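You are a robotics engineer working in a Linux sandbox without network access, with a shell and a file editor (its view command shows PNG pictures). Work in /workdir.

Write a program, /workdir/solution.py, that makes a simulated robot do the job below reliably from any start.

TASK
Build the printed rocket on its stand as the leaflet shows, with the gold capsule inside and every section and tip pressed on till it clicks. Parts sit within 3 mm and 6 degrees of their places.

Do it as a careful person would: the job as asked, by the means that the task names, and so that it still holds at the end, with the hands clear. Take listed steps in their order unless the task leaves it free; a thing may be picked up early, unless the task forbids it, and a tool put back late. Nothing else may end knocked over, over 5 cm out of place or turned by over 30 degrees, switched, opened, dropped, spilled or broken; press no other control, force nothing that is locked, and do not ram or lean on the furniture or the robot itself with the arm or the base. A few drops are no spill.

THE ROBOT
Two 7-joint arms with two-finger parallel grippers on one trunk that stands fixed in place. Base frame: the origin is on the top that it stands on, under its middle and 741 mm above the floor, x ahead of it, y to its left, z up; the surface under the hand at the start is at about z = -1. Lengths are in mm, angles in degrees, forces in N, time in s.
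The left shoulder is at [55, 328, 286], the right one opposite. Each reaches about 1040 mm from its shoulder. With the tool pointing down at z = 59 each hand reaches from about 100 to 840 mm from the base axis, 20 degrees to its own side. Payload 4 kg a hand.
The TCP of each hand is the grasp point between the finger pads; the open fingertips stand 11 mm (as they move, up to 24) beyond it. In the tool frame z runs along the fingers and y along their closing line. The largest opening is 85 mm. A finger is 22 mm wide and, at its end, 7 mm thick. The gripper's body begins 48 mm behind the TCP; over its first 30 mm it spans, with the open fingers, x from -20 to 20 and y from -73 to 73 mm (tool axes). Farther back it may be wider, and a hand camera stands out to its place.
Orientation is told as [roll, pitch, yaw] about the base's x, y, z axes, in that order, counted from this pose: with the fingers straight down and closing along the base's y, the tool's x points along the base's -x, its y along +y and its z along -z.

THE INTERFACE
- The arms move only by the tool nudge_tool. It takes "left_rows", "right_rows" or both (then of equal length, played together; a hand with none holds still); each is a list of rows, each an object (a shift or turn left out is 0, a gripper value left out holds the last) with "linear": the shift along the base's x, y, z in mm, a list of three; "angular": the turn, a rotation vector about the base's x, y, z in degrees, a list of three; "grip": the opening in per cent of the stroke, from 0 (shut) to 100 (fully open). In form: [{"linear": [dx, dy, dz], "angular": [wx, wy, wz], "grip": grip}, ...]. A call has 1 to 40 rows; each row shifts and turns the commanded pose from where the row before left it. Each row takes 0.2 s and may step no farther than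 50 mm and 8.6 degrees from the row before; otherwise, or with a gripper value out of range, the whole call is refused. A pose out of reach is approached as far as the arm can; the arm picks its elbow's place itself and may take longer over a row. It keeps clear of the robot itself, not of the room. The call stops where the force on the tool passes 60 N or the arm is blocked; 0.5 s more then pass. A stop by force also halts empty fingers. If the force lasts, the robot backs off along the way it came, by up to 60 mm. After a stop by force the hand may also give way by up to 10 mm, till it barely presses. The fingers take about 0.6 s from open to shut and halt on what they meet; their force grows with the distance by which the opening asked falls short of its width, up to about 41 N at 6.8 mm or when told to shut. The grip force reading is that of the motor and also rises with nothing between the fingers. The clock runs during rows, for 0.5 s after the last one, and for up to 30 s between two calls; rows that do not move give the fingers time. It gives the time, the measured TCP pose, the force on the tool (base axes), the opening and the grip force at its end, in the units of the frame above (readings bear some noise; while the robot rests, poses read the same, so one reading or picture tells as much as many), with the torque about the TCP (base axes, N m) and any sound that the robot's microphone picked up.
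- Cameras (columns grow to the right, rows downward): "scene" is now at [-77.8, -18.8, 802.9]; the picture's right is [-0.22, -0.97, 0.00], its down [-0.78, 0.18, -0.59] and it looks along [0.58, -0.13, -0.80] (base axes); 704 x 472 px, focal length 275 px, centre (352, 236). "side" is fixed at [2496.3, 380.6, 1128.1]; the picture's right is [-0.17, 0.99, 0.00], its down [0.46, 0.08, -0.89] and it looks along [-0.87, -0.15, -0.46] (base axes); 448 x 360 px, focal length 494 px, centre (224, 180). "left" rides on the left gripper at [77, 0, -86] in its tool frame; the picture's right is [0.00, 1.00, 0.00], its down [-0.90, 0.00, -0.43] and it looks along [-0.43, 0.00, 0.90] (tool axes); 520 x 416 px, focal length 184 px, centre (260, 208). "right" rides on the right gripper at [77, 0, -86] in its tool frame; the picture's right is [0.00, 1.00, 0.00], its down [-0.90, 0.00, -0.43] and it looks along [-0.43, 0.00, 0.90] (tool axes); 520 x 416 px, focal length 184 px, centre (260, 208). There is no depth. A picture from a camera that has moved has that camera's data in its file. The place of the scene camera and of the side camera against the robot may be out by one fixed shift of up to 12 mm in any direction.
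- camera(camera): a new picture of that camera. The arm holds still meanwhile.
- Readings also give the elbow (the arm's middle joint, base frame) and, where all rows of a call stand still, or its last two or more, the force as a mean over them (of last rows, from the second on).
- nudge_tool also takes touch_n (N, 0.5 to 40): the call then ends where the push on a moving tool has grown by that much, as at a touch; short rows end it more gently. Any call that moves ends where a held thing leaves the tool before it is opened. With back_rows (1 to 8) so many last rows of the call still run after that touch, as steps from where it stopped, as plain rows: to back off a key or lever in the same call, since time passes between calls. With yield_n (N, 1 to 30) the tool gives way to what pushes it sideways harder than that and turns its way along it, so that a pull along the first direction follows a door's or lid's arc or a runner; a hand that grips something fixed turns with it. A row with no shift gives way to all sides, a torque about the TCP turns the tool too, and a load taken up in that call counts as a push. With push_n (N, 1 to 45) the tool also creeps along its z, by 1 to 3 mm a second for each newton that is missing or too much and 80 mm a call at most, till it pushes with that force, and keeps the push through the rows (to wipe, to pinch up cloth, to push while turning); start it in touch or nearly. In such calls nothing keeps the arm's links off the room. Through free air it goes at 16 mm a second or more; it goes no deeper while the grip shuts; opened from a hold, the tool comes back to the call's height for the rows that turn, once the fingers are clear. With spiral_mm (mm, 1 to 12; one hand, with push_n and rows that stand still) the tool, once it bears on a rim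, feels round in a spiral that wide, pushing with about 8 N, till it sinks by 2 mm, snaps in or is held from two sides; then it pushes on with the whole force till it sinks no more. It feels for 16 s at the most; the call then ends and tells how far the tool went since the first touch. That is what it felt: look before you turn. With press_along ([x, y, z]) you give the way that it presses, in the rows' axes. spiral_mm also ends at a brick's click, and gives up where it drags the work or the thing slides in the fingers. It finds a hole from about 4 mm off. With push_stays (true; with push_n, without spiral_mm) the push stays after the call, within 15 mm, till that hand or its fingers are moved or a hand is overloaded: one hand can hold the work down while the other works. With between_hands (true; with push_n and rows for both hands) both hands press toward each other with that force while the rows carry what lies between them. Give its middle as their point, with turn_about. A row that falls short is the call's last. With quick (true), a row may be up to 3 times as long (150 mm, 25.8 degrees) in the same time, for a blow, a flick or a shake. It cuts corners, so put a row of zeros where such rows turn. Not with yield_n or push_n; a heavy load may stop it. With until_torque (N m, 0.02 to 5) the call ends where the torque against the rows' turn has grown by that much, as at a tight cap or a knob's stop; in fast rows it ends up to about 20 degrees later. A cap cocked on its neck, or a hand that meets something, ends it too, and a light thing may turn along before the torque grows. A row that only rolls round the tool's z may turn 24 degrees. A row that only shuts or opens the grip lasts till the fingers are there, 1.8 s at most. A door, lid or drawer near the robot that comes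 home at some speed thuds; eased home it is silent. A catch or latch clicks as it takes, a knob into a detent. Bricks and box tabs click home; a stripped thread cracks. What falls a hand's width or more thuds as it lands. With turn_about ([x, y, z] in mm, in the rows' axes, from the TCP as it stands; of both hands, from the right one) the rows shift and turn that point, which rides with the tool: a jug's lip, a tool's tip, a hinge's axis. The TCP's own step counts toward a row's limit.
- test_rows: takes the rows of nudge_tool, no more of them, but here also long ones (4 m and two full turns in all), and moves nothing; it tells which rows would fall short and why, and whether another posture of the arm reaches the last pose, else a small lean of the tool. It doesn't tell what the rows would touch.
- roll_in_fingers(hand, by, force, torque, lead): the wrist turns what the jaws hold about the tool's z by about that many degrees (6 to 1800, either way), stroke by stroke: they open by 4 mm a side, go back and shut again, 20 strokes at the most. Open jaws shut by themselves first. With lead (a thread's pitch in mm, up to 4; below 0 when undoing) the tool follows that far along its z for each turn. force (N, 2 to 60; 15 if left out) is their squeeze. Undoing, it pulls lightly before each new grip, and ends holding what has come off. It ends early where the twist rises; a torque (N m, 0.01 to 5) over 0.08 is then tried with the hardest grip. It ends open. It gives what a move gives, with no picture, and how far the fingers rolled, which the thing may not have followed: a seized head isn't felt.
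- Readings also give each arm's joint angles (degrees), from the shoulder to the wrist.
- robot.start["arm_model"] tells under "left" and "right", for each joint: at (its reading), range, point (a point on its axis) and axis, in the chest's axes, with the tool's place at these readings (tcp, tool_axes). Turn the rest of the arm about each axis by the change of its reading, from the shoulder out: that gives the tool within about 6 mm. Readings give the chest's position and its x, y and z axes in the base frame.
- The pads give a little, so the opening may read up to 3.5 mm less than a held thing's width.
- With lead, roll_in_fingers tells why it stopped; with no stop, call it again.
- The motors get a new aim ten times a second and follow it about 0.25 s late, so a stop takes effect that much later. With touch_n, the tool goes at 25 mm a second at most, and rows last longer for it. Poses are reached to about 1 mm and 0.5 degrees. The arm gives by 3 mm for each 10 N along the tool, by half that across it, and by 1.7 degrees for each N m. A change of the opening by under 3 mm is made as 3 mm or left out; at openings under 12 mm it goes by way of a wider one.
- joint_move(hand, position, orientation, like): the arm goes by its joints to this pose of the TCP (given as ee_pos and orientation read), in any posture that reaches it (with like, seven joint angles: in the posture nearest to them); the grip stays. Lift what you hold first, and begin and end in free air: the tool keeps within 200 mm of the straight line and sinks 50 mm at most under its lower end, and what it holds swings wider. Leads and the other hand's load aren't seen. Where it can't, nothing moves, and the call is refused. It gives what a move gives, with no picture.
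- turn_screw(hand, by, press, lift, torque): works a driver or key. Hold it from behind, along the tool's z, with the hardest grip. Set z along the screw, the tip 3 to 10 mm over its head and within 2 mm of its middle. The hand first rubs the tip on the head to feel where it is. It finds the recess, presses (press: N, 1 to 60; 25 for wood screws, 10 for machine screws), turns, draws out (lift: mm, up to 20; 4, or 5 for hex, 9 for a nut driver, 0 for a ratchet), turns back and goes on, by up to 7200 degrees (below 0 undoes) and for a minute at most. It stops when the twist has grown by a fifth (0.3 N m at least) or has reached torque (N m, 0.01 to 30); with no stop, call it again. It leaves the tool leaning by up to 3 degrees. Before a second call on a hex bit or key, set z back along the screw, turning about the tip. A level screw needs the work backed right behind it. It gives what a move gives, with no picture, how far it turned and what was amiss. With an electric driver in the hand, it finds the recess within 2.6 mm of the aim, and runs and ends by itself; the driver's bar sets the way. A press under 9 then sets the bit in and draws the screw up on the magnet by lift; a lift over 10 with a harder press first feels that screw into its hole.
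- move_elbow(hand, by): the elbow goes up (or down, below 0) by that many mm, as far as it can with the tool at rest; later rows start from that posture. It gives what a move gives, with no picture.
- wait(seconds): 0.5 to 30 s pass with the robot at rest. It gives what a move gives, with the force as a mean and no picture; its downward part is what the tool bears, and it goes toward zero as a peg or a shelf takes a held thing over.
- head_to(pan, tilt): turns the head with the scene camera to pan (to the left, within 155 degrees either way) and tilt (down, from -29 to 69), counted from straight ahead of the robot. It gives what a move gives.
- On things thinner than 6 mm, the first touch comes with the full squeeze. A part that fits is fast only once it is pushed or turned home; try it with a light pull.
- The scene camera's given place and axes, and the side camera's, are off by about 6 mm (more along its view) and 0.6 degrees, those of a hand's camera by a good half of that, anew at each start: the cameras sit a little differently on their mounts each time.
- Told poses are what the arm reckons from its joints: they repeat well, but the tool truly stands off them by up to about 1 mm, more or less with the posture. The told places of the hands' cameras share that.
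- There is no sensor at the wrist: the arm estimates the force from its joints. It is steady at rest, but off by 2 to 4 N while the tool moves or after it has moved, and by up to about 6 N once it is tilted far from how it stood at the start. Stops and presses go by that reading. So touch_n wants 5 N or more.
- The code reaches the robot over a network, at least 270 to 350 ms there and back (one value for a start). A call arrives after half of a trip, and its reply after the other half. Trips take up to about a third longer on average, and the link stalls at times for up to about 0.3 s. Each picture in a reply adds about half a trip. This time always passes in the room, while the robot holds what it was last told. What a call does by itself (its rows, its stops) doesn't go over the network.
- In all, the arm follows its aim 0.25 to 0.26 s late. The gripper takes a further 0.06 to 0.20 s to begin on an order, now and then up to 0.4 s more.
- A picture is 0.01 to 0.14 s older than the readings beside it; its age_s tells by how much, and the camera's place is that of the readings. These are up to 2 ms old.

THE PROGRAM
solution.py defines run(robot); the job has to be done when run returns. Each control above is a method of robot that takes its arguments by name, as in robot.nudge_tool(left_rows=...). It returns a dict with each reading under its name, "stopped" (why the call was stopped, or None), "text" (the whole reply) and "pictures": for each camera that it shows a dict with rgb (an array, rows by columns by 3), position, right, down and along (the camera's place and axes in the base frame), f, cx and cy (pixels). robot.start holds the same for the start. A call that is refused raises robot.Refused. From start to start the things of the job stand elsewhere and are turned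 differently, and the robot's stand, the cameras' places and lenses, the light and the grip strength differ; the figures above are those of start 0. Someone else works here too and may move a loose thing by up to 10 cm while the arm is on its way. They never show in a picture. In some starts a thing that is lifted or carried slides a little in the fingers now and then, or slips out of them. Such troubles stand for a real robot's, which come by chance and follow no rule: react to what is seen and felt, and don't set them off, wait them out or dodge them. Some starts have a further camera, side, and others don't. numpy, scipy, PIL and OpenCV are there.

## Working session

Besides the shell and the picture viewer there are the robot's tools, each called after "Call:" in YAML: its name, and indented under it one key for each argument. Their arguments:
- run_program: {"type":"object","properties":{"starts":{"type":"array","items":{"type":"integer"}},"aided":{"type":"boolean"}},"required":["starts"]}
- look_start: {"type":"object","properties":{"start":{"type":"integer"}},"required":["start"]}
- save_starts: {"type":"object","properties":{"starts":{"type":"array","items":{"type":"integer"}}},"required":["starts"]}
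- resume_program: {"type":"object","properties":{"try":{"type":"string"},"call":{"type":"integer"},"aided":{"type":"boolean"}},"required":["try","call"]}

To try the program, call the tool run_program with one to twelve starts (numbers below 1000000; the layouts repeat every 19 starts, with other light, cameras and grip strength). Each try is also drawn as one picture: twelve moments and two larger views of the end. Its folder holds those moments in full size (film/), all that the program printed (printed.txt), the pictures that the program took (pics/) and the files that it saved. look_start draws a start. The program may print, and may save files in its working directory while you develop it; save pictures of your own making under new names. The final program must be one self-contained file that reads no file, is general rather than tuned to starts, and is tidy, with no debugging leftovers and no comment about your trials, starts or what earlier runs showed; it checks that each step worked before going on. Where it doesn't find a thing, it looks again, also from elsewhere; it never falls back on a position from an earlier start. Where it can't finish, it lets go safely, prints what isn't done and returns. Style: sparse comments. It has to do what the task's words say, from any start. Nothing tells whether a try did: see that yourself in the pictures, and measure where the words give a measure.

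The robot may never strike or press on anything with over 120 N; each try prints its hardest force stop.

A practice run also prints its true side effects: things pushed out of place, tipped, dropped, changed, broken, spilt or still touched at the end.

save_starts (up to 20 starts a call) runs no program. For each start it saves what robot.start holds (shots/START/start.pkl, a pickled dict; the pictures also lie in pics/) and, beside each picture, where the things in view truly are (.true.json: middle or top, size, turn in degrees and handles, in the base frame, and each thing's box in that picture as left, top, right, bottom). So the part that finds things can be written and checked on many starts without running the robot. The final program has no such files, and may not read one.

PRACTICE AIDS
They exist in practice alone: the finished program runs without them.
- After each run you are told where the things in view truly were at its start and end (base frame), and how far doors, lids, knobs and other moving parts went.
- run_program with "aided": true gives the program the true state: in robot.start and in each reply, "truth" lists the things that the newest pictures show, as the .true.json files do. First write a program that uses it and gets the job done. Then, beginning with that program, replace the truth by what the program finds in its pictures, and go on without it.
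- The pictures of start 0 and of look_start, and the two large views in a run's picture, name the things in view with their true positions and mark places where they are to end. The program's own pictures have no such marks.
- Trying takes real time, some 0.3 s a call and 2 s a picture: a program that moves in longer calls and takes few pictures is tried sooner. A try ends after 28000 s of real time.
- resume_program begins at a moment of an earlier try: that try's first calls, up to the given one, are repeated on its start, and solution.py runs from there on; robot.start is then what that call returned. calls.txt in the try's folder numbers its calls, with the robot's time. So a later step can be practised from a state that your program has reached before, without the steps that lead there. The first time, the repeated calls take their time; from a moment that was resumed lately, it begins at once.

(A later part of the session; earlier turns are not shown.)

```bash
cd /workdir; ls; ls dev dev/src; wc -l dev/src/*.py; ls runs | tail -20; cat runs/021_start0/trace.txt | cut -c1-200 | head -400
```

```text
dev
pics
runs
shots
solution.py
start0
dev:
a.png
an1.py
an2.py
col.pkl
dbg.py
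e1.py
e2.py
e3.py
e4.py
e5.py
e6.py
e7.py
ed.py
env.py
fake.py
geo.py
k0.py
kin0.py
lg.py
lib0.py
log.pkl
m0.png
m1.png
m15.py
m2.png
mk.sh
mont.py
montage.py
o1.txt
o2.txt
ov.py
pr.sh
pv.py
rec.py
src
t.py
t2.py
t3.py
tmp
tr.py
truth.py
two.sh
vz.py
x0.py
x1.py

dev/src:
a_base.py
b_shape.py
c_parts.py
d_fit.py
e_arm.py
f_space.py
g_rig.py
h_scene.py
i_plan.py
j_job.py
   84 dev/src/a_base.py
   80 dev/src/b_shape.py
   69 dev/src/c_parts.py
  205 dev/src/d_fit.py
   72 dev/src/e_arm.py
   67 dev/src/f_space.py
  224 dev/src/g_rig.py
  225 dev/src/h_scene.py
  136 dev/src/i_plan.py
  460 dev/src/j_job.py
 1622 total
010_start6
010_start7
010_start8
010_start9
011_start0
012_start0
013_start0
014_start0
015_start0
016_start0
017_start0
017_start1
017_start3
018_start0
019_start0
020_start1
021_start0
021_start1
021_start3
021_start5
[17] calibrate 
[26]  survey -> scale 1.078 floor -1.3
   stand [695.1  84.6  -1.3] yaw 9.9 tilt 0.0 q0.59
   nose [528.2  60.1  22.7] yaw 95.2 tilt 92.0 q0.85
   fin [206.1 -69.9   3.2] yaw -15.8 tilt 0.0 q0.60
   fin [217.  -33.1   3.3] yaw -16.4 tilt 0.0 q0.70
   fin [227.3   3.8   3.3] yaw -15.6 tilt 0.0 q0.63
   fin [237.8  41.1   3.3] yaw -15.1 tilt 0.0 q0.64
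   tank [ 599.3 -100.6   -1.3] yaw -0.0 tilt 0.0 q0.78
   booster [ 626.1 -225.4   -1.3] yaw -0.0 tilt 0.0 q0.86
   booster [781.8 -78.   -1.3] yaw -0.0 tilt 0.0 q0.83
   tip [ 464.7 -129.8   15.2] yaw -166.2 tilt 114.0 q0.84
   tip [ 385.  -127.5   15.1] yaw 65.7 tilt 114.0 q0.82
   band [850.  144.5  -1.3] yaw -0.0 tilt 0.0 q0.77
   capsule [ 674.5 -161.9   -1.3] yaw 0.0 tilt 0.0 q0.75
   collar [351.2 101.   -1.2] yaw -0.0 tilt 0.0 q0.71
   tail [ 522.3 -209.    -1.3] yaw 24.5 tilt 0.0 q0.69
   cabin [948.4 132.4  -1.3] yaw -0.0 tilt 0.0 q0.68 cpu 20
[26] add =========== tail
[26] pick tail [ 522.3 -209.    -1.3] yaw 24.5 tilt 0.0 q0.69 right cost 23 lean 15/15 w 47.4
[29]  confirm -> True tail [ 521.8 -209.2   -1.3] yaw 24.9 tilt 0.0 q0.83
[31]  confirm -> True tail [ 521.8 -209.4   -1.4] yaw 25.0 tilt 0.0 q0.81
[32]  lower -> short 0.6 off [0.1 0.2] at [ 519.9 -207.4   52.5] F [0.1 1.3 2.2] op 59.2 t 81  
[34]  check_held -> False [-11.1  -0.1  52.7] ax [ 14.8  -0.2 -55.4] score 0.83/0.83
[35]  pick -> True at [ 519.7 -207.6  140.9] F [1.4 1.3 1.2] op 47.6 t 86  
[37]  check_held -> False [-11.   -0.   52.8] ax [ 14.7  -0.2 -55.4] score 0.85/0.85
[37]  sight_rocket -> 0.60 drift [-0.   0.   0.1] stand [695.1  84.5] 9.6 own [0. 0.] -0.0
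[39]  check_held -> False [-11.   -0.   52.8] ax [ 14.7  -0.2 -55.4] score 0.85/0.85
[39]  sight_rocket -> 0.66 drift [0.  0.  0.2] stand [695.   84.4] 9.3 own [-0.  0.] -0.0
[41]  lower -> short -0.5 off [-0.3 -0.2] at [692.3  82.5  86.7] F [0.8 0.2 2.4] op 47.6 t 97  
[42]  lower -> short 2.5 off [-0.1 -0.1] at [692.5  82.6  76.1] F [-0.2 -0.3  6.5] op 47.6 t 99  
[46]  sight_rocket -> 0.81 drift [-0.  -0.   0.3] stand [695.   84.5] 9.3 own [-0.1 -0.1] 0.0
[46]  verify -> [0.1 0.  0.1] 0.87
[46] add =========== fin
[46] pick fin [206.1 -69.9   3.2] yaw -15.8 tilt 0.0 q0.60 right cost 49 lean 15/15 w 4.3
[50]  confirm -> True fin [206.1 -71.7   3.2] yaw -15.3 tilt 0.0 q0.90
[52]  confirm -> True fin [205.9 -71.5   3.2] yaw -15.8 tilt 0.0 q0.83
[53]  lower -> short -0.2 off [ 0.6 -0.1] at [235.  -79.7  46.1] F [2.3 0.9 3. ] op 20.0 t 120  
[55]  check_held -> False [18.1 -0.2 49.4] ax [ 14.7  -0.2 -55.4] score 0.79/0.79
[56]  pick -> True at [234.5 -79.7 130.7] F [ 2.1  0.8 -0.8] op 4.4 t 124  
[59]  check_held -> False [18.1 -0.2 49.4] ax [ 14.8  -0.1 -55.4] score 0.86/0.86
[59]  sight_rocket -> 0.74 drift [-0.   0.   0.1] stand [695.1  84.5] 9.7 own [0.  0.1] -0.4
[61]  check_held -> False [18.1 -0.2 49.4] ax [ 14.7  -0.1 -55.4] score 0.83/0.83
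[61]  sight_rocket -> 0.72 drift [ 0.  -0.   0.2] stand [695.1  84.6] 9.8 own [0.  0.1] -0.6
[63]  lower -> short -0.1 off [ 0.  -0.1] at [651.   77.3 115.1] F [1.4 1.2 2.5] op 4.4 t 140  
[64]  lower -> short 2.9 off [0.2 0.1] at [651.2  77.5  72.2] F [-0.2 -1.5  6.3] op 4.4 t 145  
[68]  sight_rocket -> 0.74 drift [-0.   0.   0.1] stand [695.2  84.6] 8.9 own [0. 0.] 0.5
[68]  verify -> [ 0.1  0.1 -1.1] 0.83
[68] add =========== fin
[68] pick fin [217.  -33.1   3.3] yaw -16.4 tilt 0.0 q0.70 right cost 70 lean 22/23 w 4.3
[71]  confirm -> True fin [216.4 -34.1   3.3] yaw -15.5 tilt 0.0 q0.87
[73]  confirm -> True fin [216.8 -34.5   3.3] yaw -15.5 tilt 0.0 q0.88
[74]  lower -> short -0.0 off [-0.2 -0.3] at [247.4 -43.4  46.4] F [0.5 0.5 1.9] op 20.0 t 161  
[76]  check_held -> False [-13.1  -0.   52.3] ax [-22.1  -0.1 -52.9] score 0.68/0.68
[77]  pick -> True at [247.3 -43.6 130.5] F [ 1.8 -1.2  1.6] op 4.4 t 165  
[79]  check_held -> False [-13.   -0.1  52.3] ax [-22.   -0.1 -52.9] score 0.78/0.78
[79]  sight_rocket -> 0.77 drift [ 0. -0.  0.] stand [695.1  84.7] 9.2 own [-0.  0.] 0.0
[81]  check_held -> False [-13.   -0.1  52.3] ax [-22.   -0.1 -52.9] score 0.83/0.83
[81]  sight_rocket -> 0.75 drift [-0.  -0.   0.3] stand [695.1  84.8] 9.7 own [0. 0.] 0.0
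[83]  lower -> short -0.1 off [ 0.4 -0.1] at [703.2  38.7 115.2] F [ 2.4 -0.4  3.6] op 4.4 t 176  
[84]  lower -> short 3.1 off [ 0.2 -0.4] at [703.   38.4  72.5] F [ 2.3 -2.1  6. ] op 4.4 t 181  
[88]  sight_rocket -> 0.74 drift [0.  0.  0.1] stand [695.1  84.7] 9.9 own [0.1 0. ] -0.8
[88]  verify -> [-0.2 -0.   0.5] 0.84
[88] add =========== fin
[88] pick fin [227.3   3.8   3.3] yaw -15.6 tilt 0.0 q0.63 left cost 94 lean 7/7 w 4.3
[92] calibrate 
[106]  confirm -> True fin [226.2   2.6   3.3] yaw -15.2 tilt 0.0 q0.82
[108]  confirm -> True fin [226.8   2.4   3.3] yaw -14.9 tilt 0.0 q0.89
[109]  lower -> short 0.2 off [ 0.6 -0. ] at [253.3  -4.5  45.5] F [-1.  -0.7  1.3] op 20.0 t 244  
[111]  check_held -> False [-21.5   0.2  45.5] ax [ -7.5   0.  -56.8] score 0.85/0.85
[112]  pick -> True at [252.5  -4.6 129.4] F [-0.3  0.6 -1.6] op 4.4 t 249  
[114]  check_held -> False [-21.5   0.2  45.5] ax [ -7.5   0.  -56.8] score 0.74/0.74
[114]  sight_rocket -> 0.78 drift [-0.1 -0.2  0.3] stand [695.4  85.6] 9.8 own [0.1 0.1] 0.2
[115] TRUTH held err [0.1 0.9 1.9] tilt 0/2 fin
[116]  check_held -> True [-21.    0.2  47.6] ax [ -8.2  -0.1 -56.7] score 0.86/0.77
[116]  sight_rocket -> 0.74 drift [-0.   0.   0.4] stand [695.4  85.5] 9.6 own [0.1 0.2] 0.1
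[118]  lower -> short -0.4 off [-0.1 -0.1] at [688.1 127.  115.7] F [-0.3  0.4  1.2] op 4.4 t 260  
[119]  lower -> short 3.8 off [0.1 0. ] at [688.3 127.1  73.9] F [-2.7  0.5  6.1] op 4.4 t 265  
[123]  sight_rocket -> 0.72 drift [-0.  -0.   0.5] stand [695.6  85.5] 9.6 own [ 0.1 -0. ] -0.6
[123]  verify -> [ 0.3  0.1 -0.4] 0.85
[123] add =========== fin
[123] pick fin [237.8  41.1   3.3] yaw -15.1 tilt 0.0 q0.64 right cost 116 lean 23/22 w 4.3
[128]  confirm -> True fin [237.4  40.2   3.3] yaw -15.7 tilt 0.0 q0.85
[130]  confirm -> True fin [237.2  39.7   3.3] yaw -15.3 tilt 0.0 q0.83
[131]  lower -> short -0.8 off [0.2 0.1] at [264.5  32.3  46. ] F [1.5 0.7 4.2] op 20.0 t 291  
[133]  check_held -> False [42.7 -0.4 29. ] ax [-21.8  -0.1 -53. ] score 0.70/0.70
[134]  pick -> True at [263.9  32.5 130. ] F [1.3 1.8 1.2] op 4.4 t 295  
[136]  check_held -> True [41.8 -0.2 30.8] ax [-18.2  -0.3 -54.3] score 0.82/0.73
[136] PRINT fin: the fin cannot be put there as it is held
[136] recover 
[136] set_down 
[137] TRUTH held err [ 0.6 -0.7  1. ] tilt 4/2 fin
[138]  check_held -> False [41.8 -0.2 30.8] ax [-18.2  -0.2 -54.3] score 0.80/0.80
[139] TRUTH held err [ 0.2 -0.3  1.5] tilt 0/2 fin
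[140]  lower -> short 5.4 off [0.5 0.2] at [389.8 -16.9  43.6] F [1.4 2.3 3.7] op 4.4 t 311  stopped in row 8 (right hand): the force on the to
[142] add =========== fin
[142] pick fin [363.3  -2.5  -1.3] yaw -30.0 tilt 0.0 q0.00 left cost 83 lean 7/7 w 4.3
[149]  confirm -> False fin [362.   -0.8   3.3] yaw -29.7 tilt 0.0 q0.77
[149]  pick -> False at [385.2 -15.8 130.5] F [-0.4  2.   0.5] op 20.0 t 335  
[149] add =========== fin
[149] pick fin [362.   -0.8   3.3] yaw -29.7 tilt 0.0 q0.77 left cost 59 lean 8/7 w 4.3
[152]  confirm -> False fin [365.7  -2.8   3.3] yaw -29.8 tilt 0.0 q0.86
[152]  pick -> False at [384.5 -13.9 130.3] F [-0.3  1.1  0.5] op 20.0 t 338  
[152] add =========== fin
[152] pick fin [365.7  -2.8   3.3] yaw -29.8 tilt 0.0 q0.86 left cost 59 lean 8/7 w 4.3
[155]  confirm -> True fin [365.5  -2.7   3.3] yaw -29.3 tilt 0.0 q0.79
[157]  confirm -> True fin [366.1  -3.4   3.2] yaw -29.1 tilt 0.0 q0.79
[158]  lower -> short -0.4 off [0.5 0.2] at [389.  -15.7  45.2] F [0.9 1.2 1.5] op 20.0 t 347  
[160]  check_held -> True [-34.4   0.2  40.8] ax [  9.1  -0.  -56.6] score 0.77/0.53
[161] TRUTH held err [ 0.8 -0.3  0.8] tilt 2/0 fin
[161]  pick -> True at [388.5 -16.3 133. ] F [1.3 1.  0.2] op 4.4 t 351  
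[163]  check_held -> False [-34.4   0.3  40.8] ax [  9.1  -0.1 -56.6] score 0.81/0.81
[163]  sight_rocket -> 0.74 drift [0.1 0.1 0.4] stand [695.4  85. ] 9.8 own [0. 0.] 0.0
[164] TRUTH held err [0.8 0.2 0.8] tilt 0/2 fin
[165]  check_held -> False [-34.4   0.3  40.8] ax [  9.1  -0.1 -56.6] score 0.81/0.81
[165]  sight_rocket -> 0.68 drift [0.  0.1 0.2] stand [695.2  84.7] 9.5 own [0. 0.] 0.0
[166] TRUTH held err [0.1 0.5 0.1] tilt 0/2 fin
[167]  lower -> short -0.4 off [0.1 0.2] at [736.6  92.2 117.4] F [ 0.3 -1.   2.5] op 4.4 t 361  
[168]  lower -> short 4.2 off [ 0.8 -0.1] at [737.3  91.9  76.1] F [-0.5  0.9  5.7] op 4.4 t 366  
[171]  push -> 12 at [737.3  92.3  75.9] F [0.2 0.3 1. ] op 4.4 t 371  
[174]  sight_rocket -> 0.75 drift [0.  0.  0.1] stand [695.   84.6] 9.6 own [ 0.1 -0.2] -0.7
[174]  verify -> [ 0.2 -0.3  1.3] 0.86
[174] add =========== collar
[174] pick collar [351.2 101.   -1.2] yaw -0.0 tilt 0.0 q0.71 left cost 38 lean 0/0 w 47.4
[177]  confirm -> True collar [350.4 100.4  -1.3] yaw -0.0 tilt 0.0 q0.68
[179]  confirm -> True collar [350.1 100.5  -1.2] yaw -0.0 tilt 0.0 q0.67
[180]  lower -> short -0.4 off [0.  0.1] at [350.1 100.6  22. ] F [-0.3 -0.1  2.2] op 59.2 t 387  
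[182]  check_held -> False [-0.2  0.4 23.5] ax [  0.   -0.  -57.3] score 0.60/0.60
[183]  pick -> True at [350.6 100.3 111. ] F [-0.2 -1.3 -0.1] op 47.2 t 391  
[185]  check_held -> False [-0.1  0.4 23.5] ax [  0.   -0.  -57.3] score 0.51/0.51
[185]  sight_rocket -> 0.73 drift [-0.  -0.   0.4] stand [695.1  84.8] 9.8 own [0. 0.] -0.9
[187]  check_held -> False [-0.1  0.4 23.5] ax [ -0.   -0.  -57.3] score 0.60/0.60
[187]  sight_rocket -> 0.74 drift [ 0.  -0.   0.6] stand [694.9  85. ] 9.8 own [-0.  0.] -1.1
[189]  lower -> short -0.2 off [0.4 0.1] at [695.3  85.5 103.6] F [ 1.1 -0.2  0.4] op 47.2 t 402  
[190]  lower -> short 4.7 off [ 0.2 -0.4] at [695.1  85.  101.4] F [ 0.5 -0.7  1.4] op 47.2 t 404  stopped in row 4 (left hand): the force on the too
[195]  push -> 20 at [695.   85.  101.4] F [ 1.1 -1.3  1.2] op 47.2 t 412  
[198]  sight_rocket -> 0.65 drift [0. 0. 0.] stand [694.8  84.8] 9.8 own [ 0.2 -0. ] -0.9
[198]  verify -> [0.3 0.1 1.7] 0.65
[198] press 
[201]  sight_rocket -> 0.71 drift [-0.1 -0.   0.2] stand [695.1  85. ] 9.9 own [-0.1 -0.1] 0.0
[203]  lower -> short 4.4 off [-0.1 -0.4] at [695.   84.5 124.2] F [-1.7 -1.   6.7] op 0.0 t 425  
[207] HEARD snap [-0.2, -0.7, 21.9]
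[208]  push -> 50 at [694.5  84.8 123.3] F [ 0.2 -1.1  1.1] op 0.0 t 433  
[209] add =========== booster
[209] pick booster [ 626.1 -225.4   -1.3] yaw -0.0 tilt 0.0 q0.86 right cost 51 lean 15/15 w 23.7
[215]  confirm -> True booster [ 626.  -225.6   -1.3] yaw -0.0 tilt 0.0 q0.74
[217]  confirm -> True booster [ 625.5 -225.8   -1.3] yaw -0.0 tilt 0.0 q0.72
[218]  lower -> short -0.3 off [-0.1  0.2] at [ 624.4 -229.4   75.3] F [1.6 0.6 3.7] op 36.0 t 458  
[220]  check_held -> False [-16.5   0.2  75.1] ax [ 14.6  -0.2 -55.4] score 0.64/0.64
[221]  pick -> True at [ 623.8 -229.4  163.7] F [ 3.3 -0.4  0.5] op 23.2 t 462  
[223]  check_held -> False [-16.5   0.3  75.1] ax [ 14.5  -0.2 -55.4] score 0.71/0.71
[223]  sight_rocket -> 0.68 drift [-0.1  0.1  0.2] stand [695.5  84.4] 9.6 own [-0.4  0.1] 0.0
[225]  check_held -> False [-16.4   0.3  75.1] ax [ 14.6  -0.2 -55.4] score 0.66/0.66
[225]  sight_rocket -> 0.68 drift [-0.   0.   0.3] stand [695.6  84.4] 9.6 own [-0.5  0. ] 0.0
[227]  lower -> short 1.8 off [0.5 0.1] at [669.7  48.1 114. ] F [0.1 0.1 6.3] op 23.2 t 472  
[229]  check_held -> False [-16.4   0.2  75.1] ax [ 14.6  -0.2 -55.4] score 0.67/0.67
[229]  sight_rocket -> 0.67 drift [0.  0.  0.3] stand [695.4  84.3] 9.6 own [-0.5 -0. ] 0.0
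[231]  lower -> short -0.3 off [0.7 0. ] at [669.7  47.8 111.9] F [ 1.7 -0.2  2. ] op 23.2 t 477  
[232]  lower -> short 2.6 off [0.3 0.2] at [669.3  48.   99.1] F [ 1.8 -0.4  4.8] op 23.2 t 479  
[236]  sight_rocket -> 0.70 drift [-0.  -0.   0.4] stand [695.4  84.5] 9.5 own [-0.4  0. ] 0.0
[236]  verify -> [0.1 0.4 0.8] 0.78
[236] add =========== booster
[236] pick booster [781.8 -78.   -1.3] yaw -0.0 tilt 0.0 q0.83 right cost 49 lean 23/22 w 23.7
[239]  confirm -> True booster [781.3 -78.2  -1.3] yaw -0.0 tilt 0.0 q0.65
[241]  confirm -> True booster [781.6 -78.1  -1.3] yaw -0.0 tilt 0.0 q0.63
[242]  lower -> short -0.1 off [-0.3 -0.1] at [779.8 -79.1  76.4] F [ 1.9 -0.2  4. ] op 36.0 t 492  
[244]  check_held -> False [-28.1  -0.1  72.7] ax [ 21.7  -0.1 -53. ] score 0.70/0.70
[245]  pick -> True at [779.7 -78.7 164.4] F [2.1 0.  0.6] op 23.6 t 497  
[247]  check_held -> False [-28.1  -0.2  72.7] ax [ 21.7  -0.2 -53. ] score 0.68/0.68
[247]  sight_rocket -> 0.71 drift [-0.  -0.   0.2] stand [695.5  84.6] 9.6 own [-0.2 -0. ] 0.0
[249]  check_held -> False [-28.2  -0.1  72.6] ax [ 21.6  -0.1 -53.1] score 0.71/0.71
[249]  sight_rocket -> 0.73 drift [0.  0.1 0.2] stand [695.3  84.2] 9.3 own [-0.2  0.1] -0.0
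[251]  lower -> short 1.9 off [0.2 0.1] at [718.9 116.9 115.2] F [ 3.  -0.7  5.5] op 23.6 t 506  
[253]  check_held -> False [-28.2  -0.1  72.6] ax [ 21.6  -0.1 -53.1] score 0.70/0.70
[253]  sight_rocket -> 0.72 drift [-0.   0.   0.4] stand [695.4  84.1] 9.2 own [-0.2  0.1] -0.0
[255]  lower -> short 0.1 off [-0.2  0.2] at [718.8 116.8 113.3] F [2.2 0.  2.9] op 23.6 t 511  
[256]  lower -> short 3.2 off [-0.3 -0.1] at [718.7 116.5 100.6] F [ 0.1 -0.8  5.6] op 23.6 t 514  
[260]  sight_rocket -> 0.74 drift [-0.  -0.   0.3] stand [695.6  84.2] 9.5 own [-0.2  0. ] 0.0
[260]  verify -> [0.1 0.2 1.7] 0.81
[260] add =========== tip
[260] pick tip [ 385.  -127.5   15.1] yaw 65.7 tilt 114.0 q0.82 right cost 192 lean 61/55 w 23.7
[266]  confirm -> True tip [ 384.7 -128.1   15.1] yaw 64.8 tilt 114.0 q0.83
[268]  confirm -> True tip [ 384.8 -128.2   15.1] yaw 64.9 tilt 114.0 q0.84
[269]  lower -> short 0.5 off [-0.2  0.7] at [ 379.7 -151.    28. ] F [ 2.2 -0.3  2.4] op 40.0 t 536  
[271]  check_held -> False [ 0.1  0.1 26.7] ax [-46.8   0.1 -33. ] score 0.77/0.77
[272]  pick -> True at [ 379.1 -152.   116.6] F [4.3 0.8 0. ] op 23.2 t 540  
[276]  check_held -> False [ 0.  -0.  26.7] ax [-46.8   0.1 -33.1] score 0.87/0.87
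[276]  sight_rocket -> 0.70 drift [-0.1 -0.  -0.4] stand [696.   84.4] 9.5 own [0.1 0.1] -0.0
[277] TRUTH held err [ 0.1 -1.1 -0.6] tilt 0/2 booster tip
[278]  check_held -> False [ 0.  -0.  26.7] ax [-46.8   0.1 -33.1] score 0.87/0.87
[278]  sight_rocket -> 0.67 drift [0.1 0.  0.1] stand [695.7  84.3] 9.7 own [0.1 0.1] -0.0
[279] TRUTH held err [-0.3 -1.   0.2] tilt 0/2 booster tip
[280]  lower -> short 3.2 off [0.2 0.5] at [652.3  41.9 111.8] F [0.1 1.  9.2] op 23.2 t 558  
[283]  push -> 7 at [652.1  41.9 111.6] F [1.8 1.3 5.4] op 23.2 t 562  
[286]  sight_rocket -> 0.67 drift [-0. -0.  0.] stand [695.9  84.3] 9.9 own [0.1 0.1] -0.0
[286]  verify -> [-0.2  0.5  7.4] 0.79
[286] press 
[290]  sight_rocket -> 0.74 drift [0.1 0.  0.3] stand [695.5  84.3] 9.5 own [-0.2  0.3] 0.0
[292]  lower -> short 2.4 off [0.3 0.4] at [668.5  49.5 144.6] F [1.2 0.4 5.3] op 8.8 t 582  
[297] HEARD snap [1.2, -0.1, 25.7]
[298]  push -> 50 at [669.   49.7 140.6] F [ 0.7 -0.1  5.7] op 2.4 t 593  
[299] add =========== tip
[299] stage 
[299] pick tip [ 463.4 -125.8   15.2] yaw 167.9 tilt 114.0 q0.71 right cost 11 lean 1/1 w 23.7
[302]  confirm -> False tip [ 464.3 -130.2   15.2] yaw -165.8 tilt 114.0 q0.90
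[302]  pick -> False at [ 469.1 -126.9  117.5] F [4.5 1.1 1.7] op 35.6 t 600  
[302] add =========== tip
[302] stage 
[302] pick tip [ 464.3 -130.2   15.2] yaw -165.8 tilt 114.0 q0.90 right cost 7 lean 1/1 w 23.7
[305]  confirm -> True tip [ 464.5 -130.4   15.2] yaw -164.6 tilt 114.0 q0.91
[307]  confirm -> True tip [ 465.  -130.6   15.1] yaw -164.8 tilt 114.0 q0.83
[308]  lower -> short 0.1 off [0.3 0. ] at [ 471.3 -128.9   27.9] F [ 1.2 -0.8  2.7] op 35.6 t 609  
[310]  check_held -> False [-6.9 -0.  12.6] ax [51.9 -0.  24.2] score 0.72/0.72
[311]  pick -> True at [ 470.9 -129.   116.7] F [3.  0.6 1.3] op 23.2 t 613  
[311] set_down 
[313]  check_held -> False [-6.9 -0.  12.6] ax [51.9 -0.  24.2] score 0.81/0.81
[315]  lower -> short 3.0 off [-0.2 -0. ] at [ 484.  -191.7   27.9] F [3.  0.8 3.4] op 23.2 t 621  stopped in row 9 (right hand): the force on the to
[317] add =========== tip
[317] pick tip [ 478.4 -188.3   15.2] yaw -30.0 tilt 114.0 q0.00 right cost 179 lean 59/55 w 23.7
[322]  confirm -> True tip [ 477.8 -187.6   15.2] yaw -29.3 tilt 114.0 q0.88
[324]  confirm -> True tip [ 477.7 -187.5   15.2] yaw -29.9 tilt 114.0 q0.83
[325]  lower -> short 0.0 off [-0.1 -0.1] at [ 500.8 -200.9   23.1] F [3.8 0.1 2.6] op 36.0 t 643  
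[327]  check_held -> False [ 6.6 -0.  27. ] ax [-47.   -0.  -32.7] score 0.79/0.79
[328]  pick -> True at [ 501.3 -200.8  111.8] F [ 2.2 -1.   0.3] op 23.2 t 648  
[333]  check_held -> False [ 6.5 -0.1 27. ] ax [-47.   -0.  -32.7] score 0.95/0.95
[333]  sight_rocket -> 0.60 drift [-0.1 -0.  -0.1] stand [695.9  84.4] 9.5 own [0.1 0. ] -0.0
[335]  check_held -> False [ 6.6 -0.1 27. ] ax [-47.   -0.  -32.8] score 0.93/0.93
[335]  sight_rocket -> 0.60 drift [-0.   0.  -0.2] stand [696.1  84.3] 9.4 own [-0.  0.] 0.0
[337]  lower -> short 3.4 off [0.7 0.6] at [706.6 107.1 117.7] F [1.6 0.  7.3] op 23.2 t 665  
[340]  push -> 7 at [705.6 107.2 117.4] F [2.  0.4 3.6] op 23.2 t 669  
[341] HEARD thud [2.1, 0.4, 2.9]
[343]  sight_rocket -> 0.57 drift [ 0.  -0.  -0.2] stand [696.   84.4] 9.5 own [-0.1  0.1] 0.0
[343] PRINT tip: the tip is not on its seat
[343] recover 
[345] add =========== tip
[345] search 
[348] stage 
[348] PRINT tip: the tip is out of reach
[348] recover 
[349] add =========== tip
[349] stage 
[349] PRINT tip: the tip is out of reach
[349] recover 
[350] add =========== tip
[350] stage 
[350] PRINT tip: the tip is out of reach
[350] recover 
[351] add =========== tip
[351] stage 
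[351] PRINT tip: the tip is out of reach
[351] recover 
[352] add =========== tip
[352] stage 
[352] PRINT tip: the tip is out of reach
[352] recover 
[353] add =========== tip
[353] stage 
[353] PRINT tip: the tip is out of reach
[353] recover 
[354] add =========== tip
[354] stage 
[354] PRINT tip: the tip is out of reach
[354] recover 
[355] add =========== tip
[355] stage 
[355] PRINT tip: the tip is out of reach
[355] recover 
[356] add =========== tip
[356] stage 
[356] PRINT tip: the tip is out of reach
[356] recover 
[357] Traceback (most recent call last):
  File "solution.py", line 1722, in run
    try: _run(R)
         ~~~~^^^
  File "solution.py", line 1622, in run
    job.build()
    ~~~~~~~~~^^
  File "solution.py", line 1617, in build
    raise Failed(f"the {kind} could not be put on")
<run_path>.Failed: the tip could not be put on

[357] cpu 58
```

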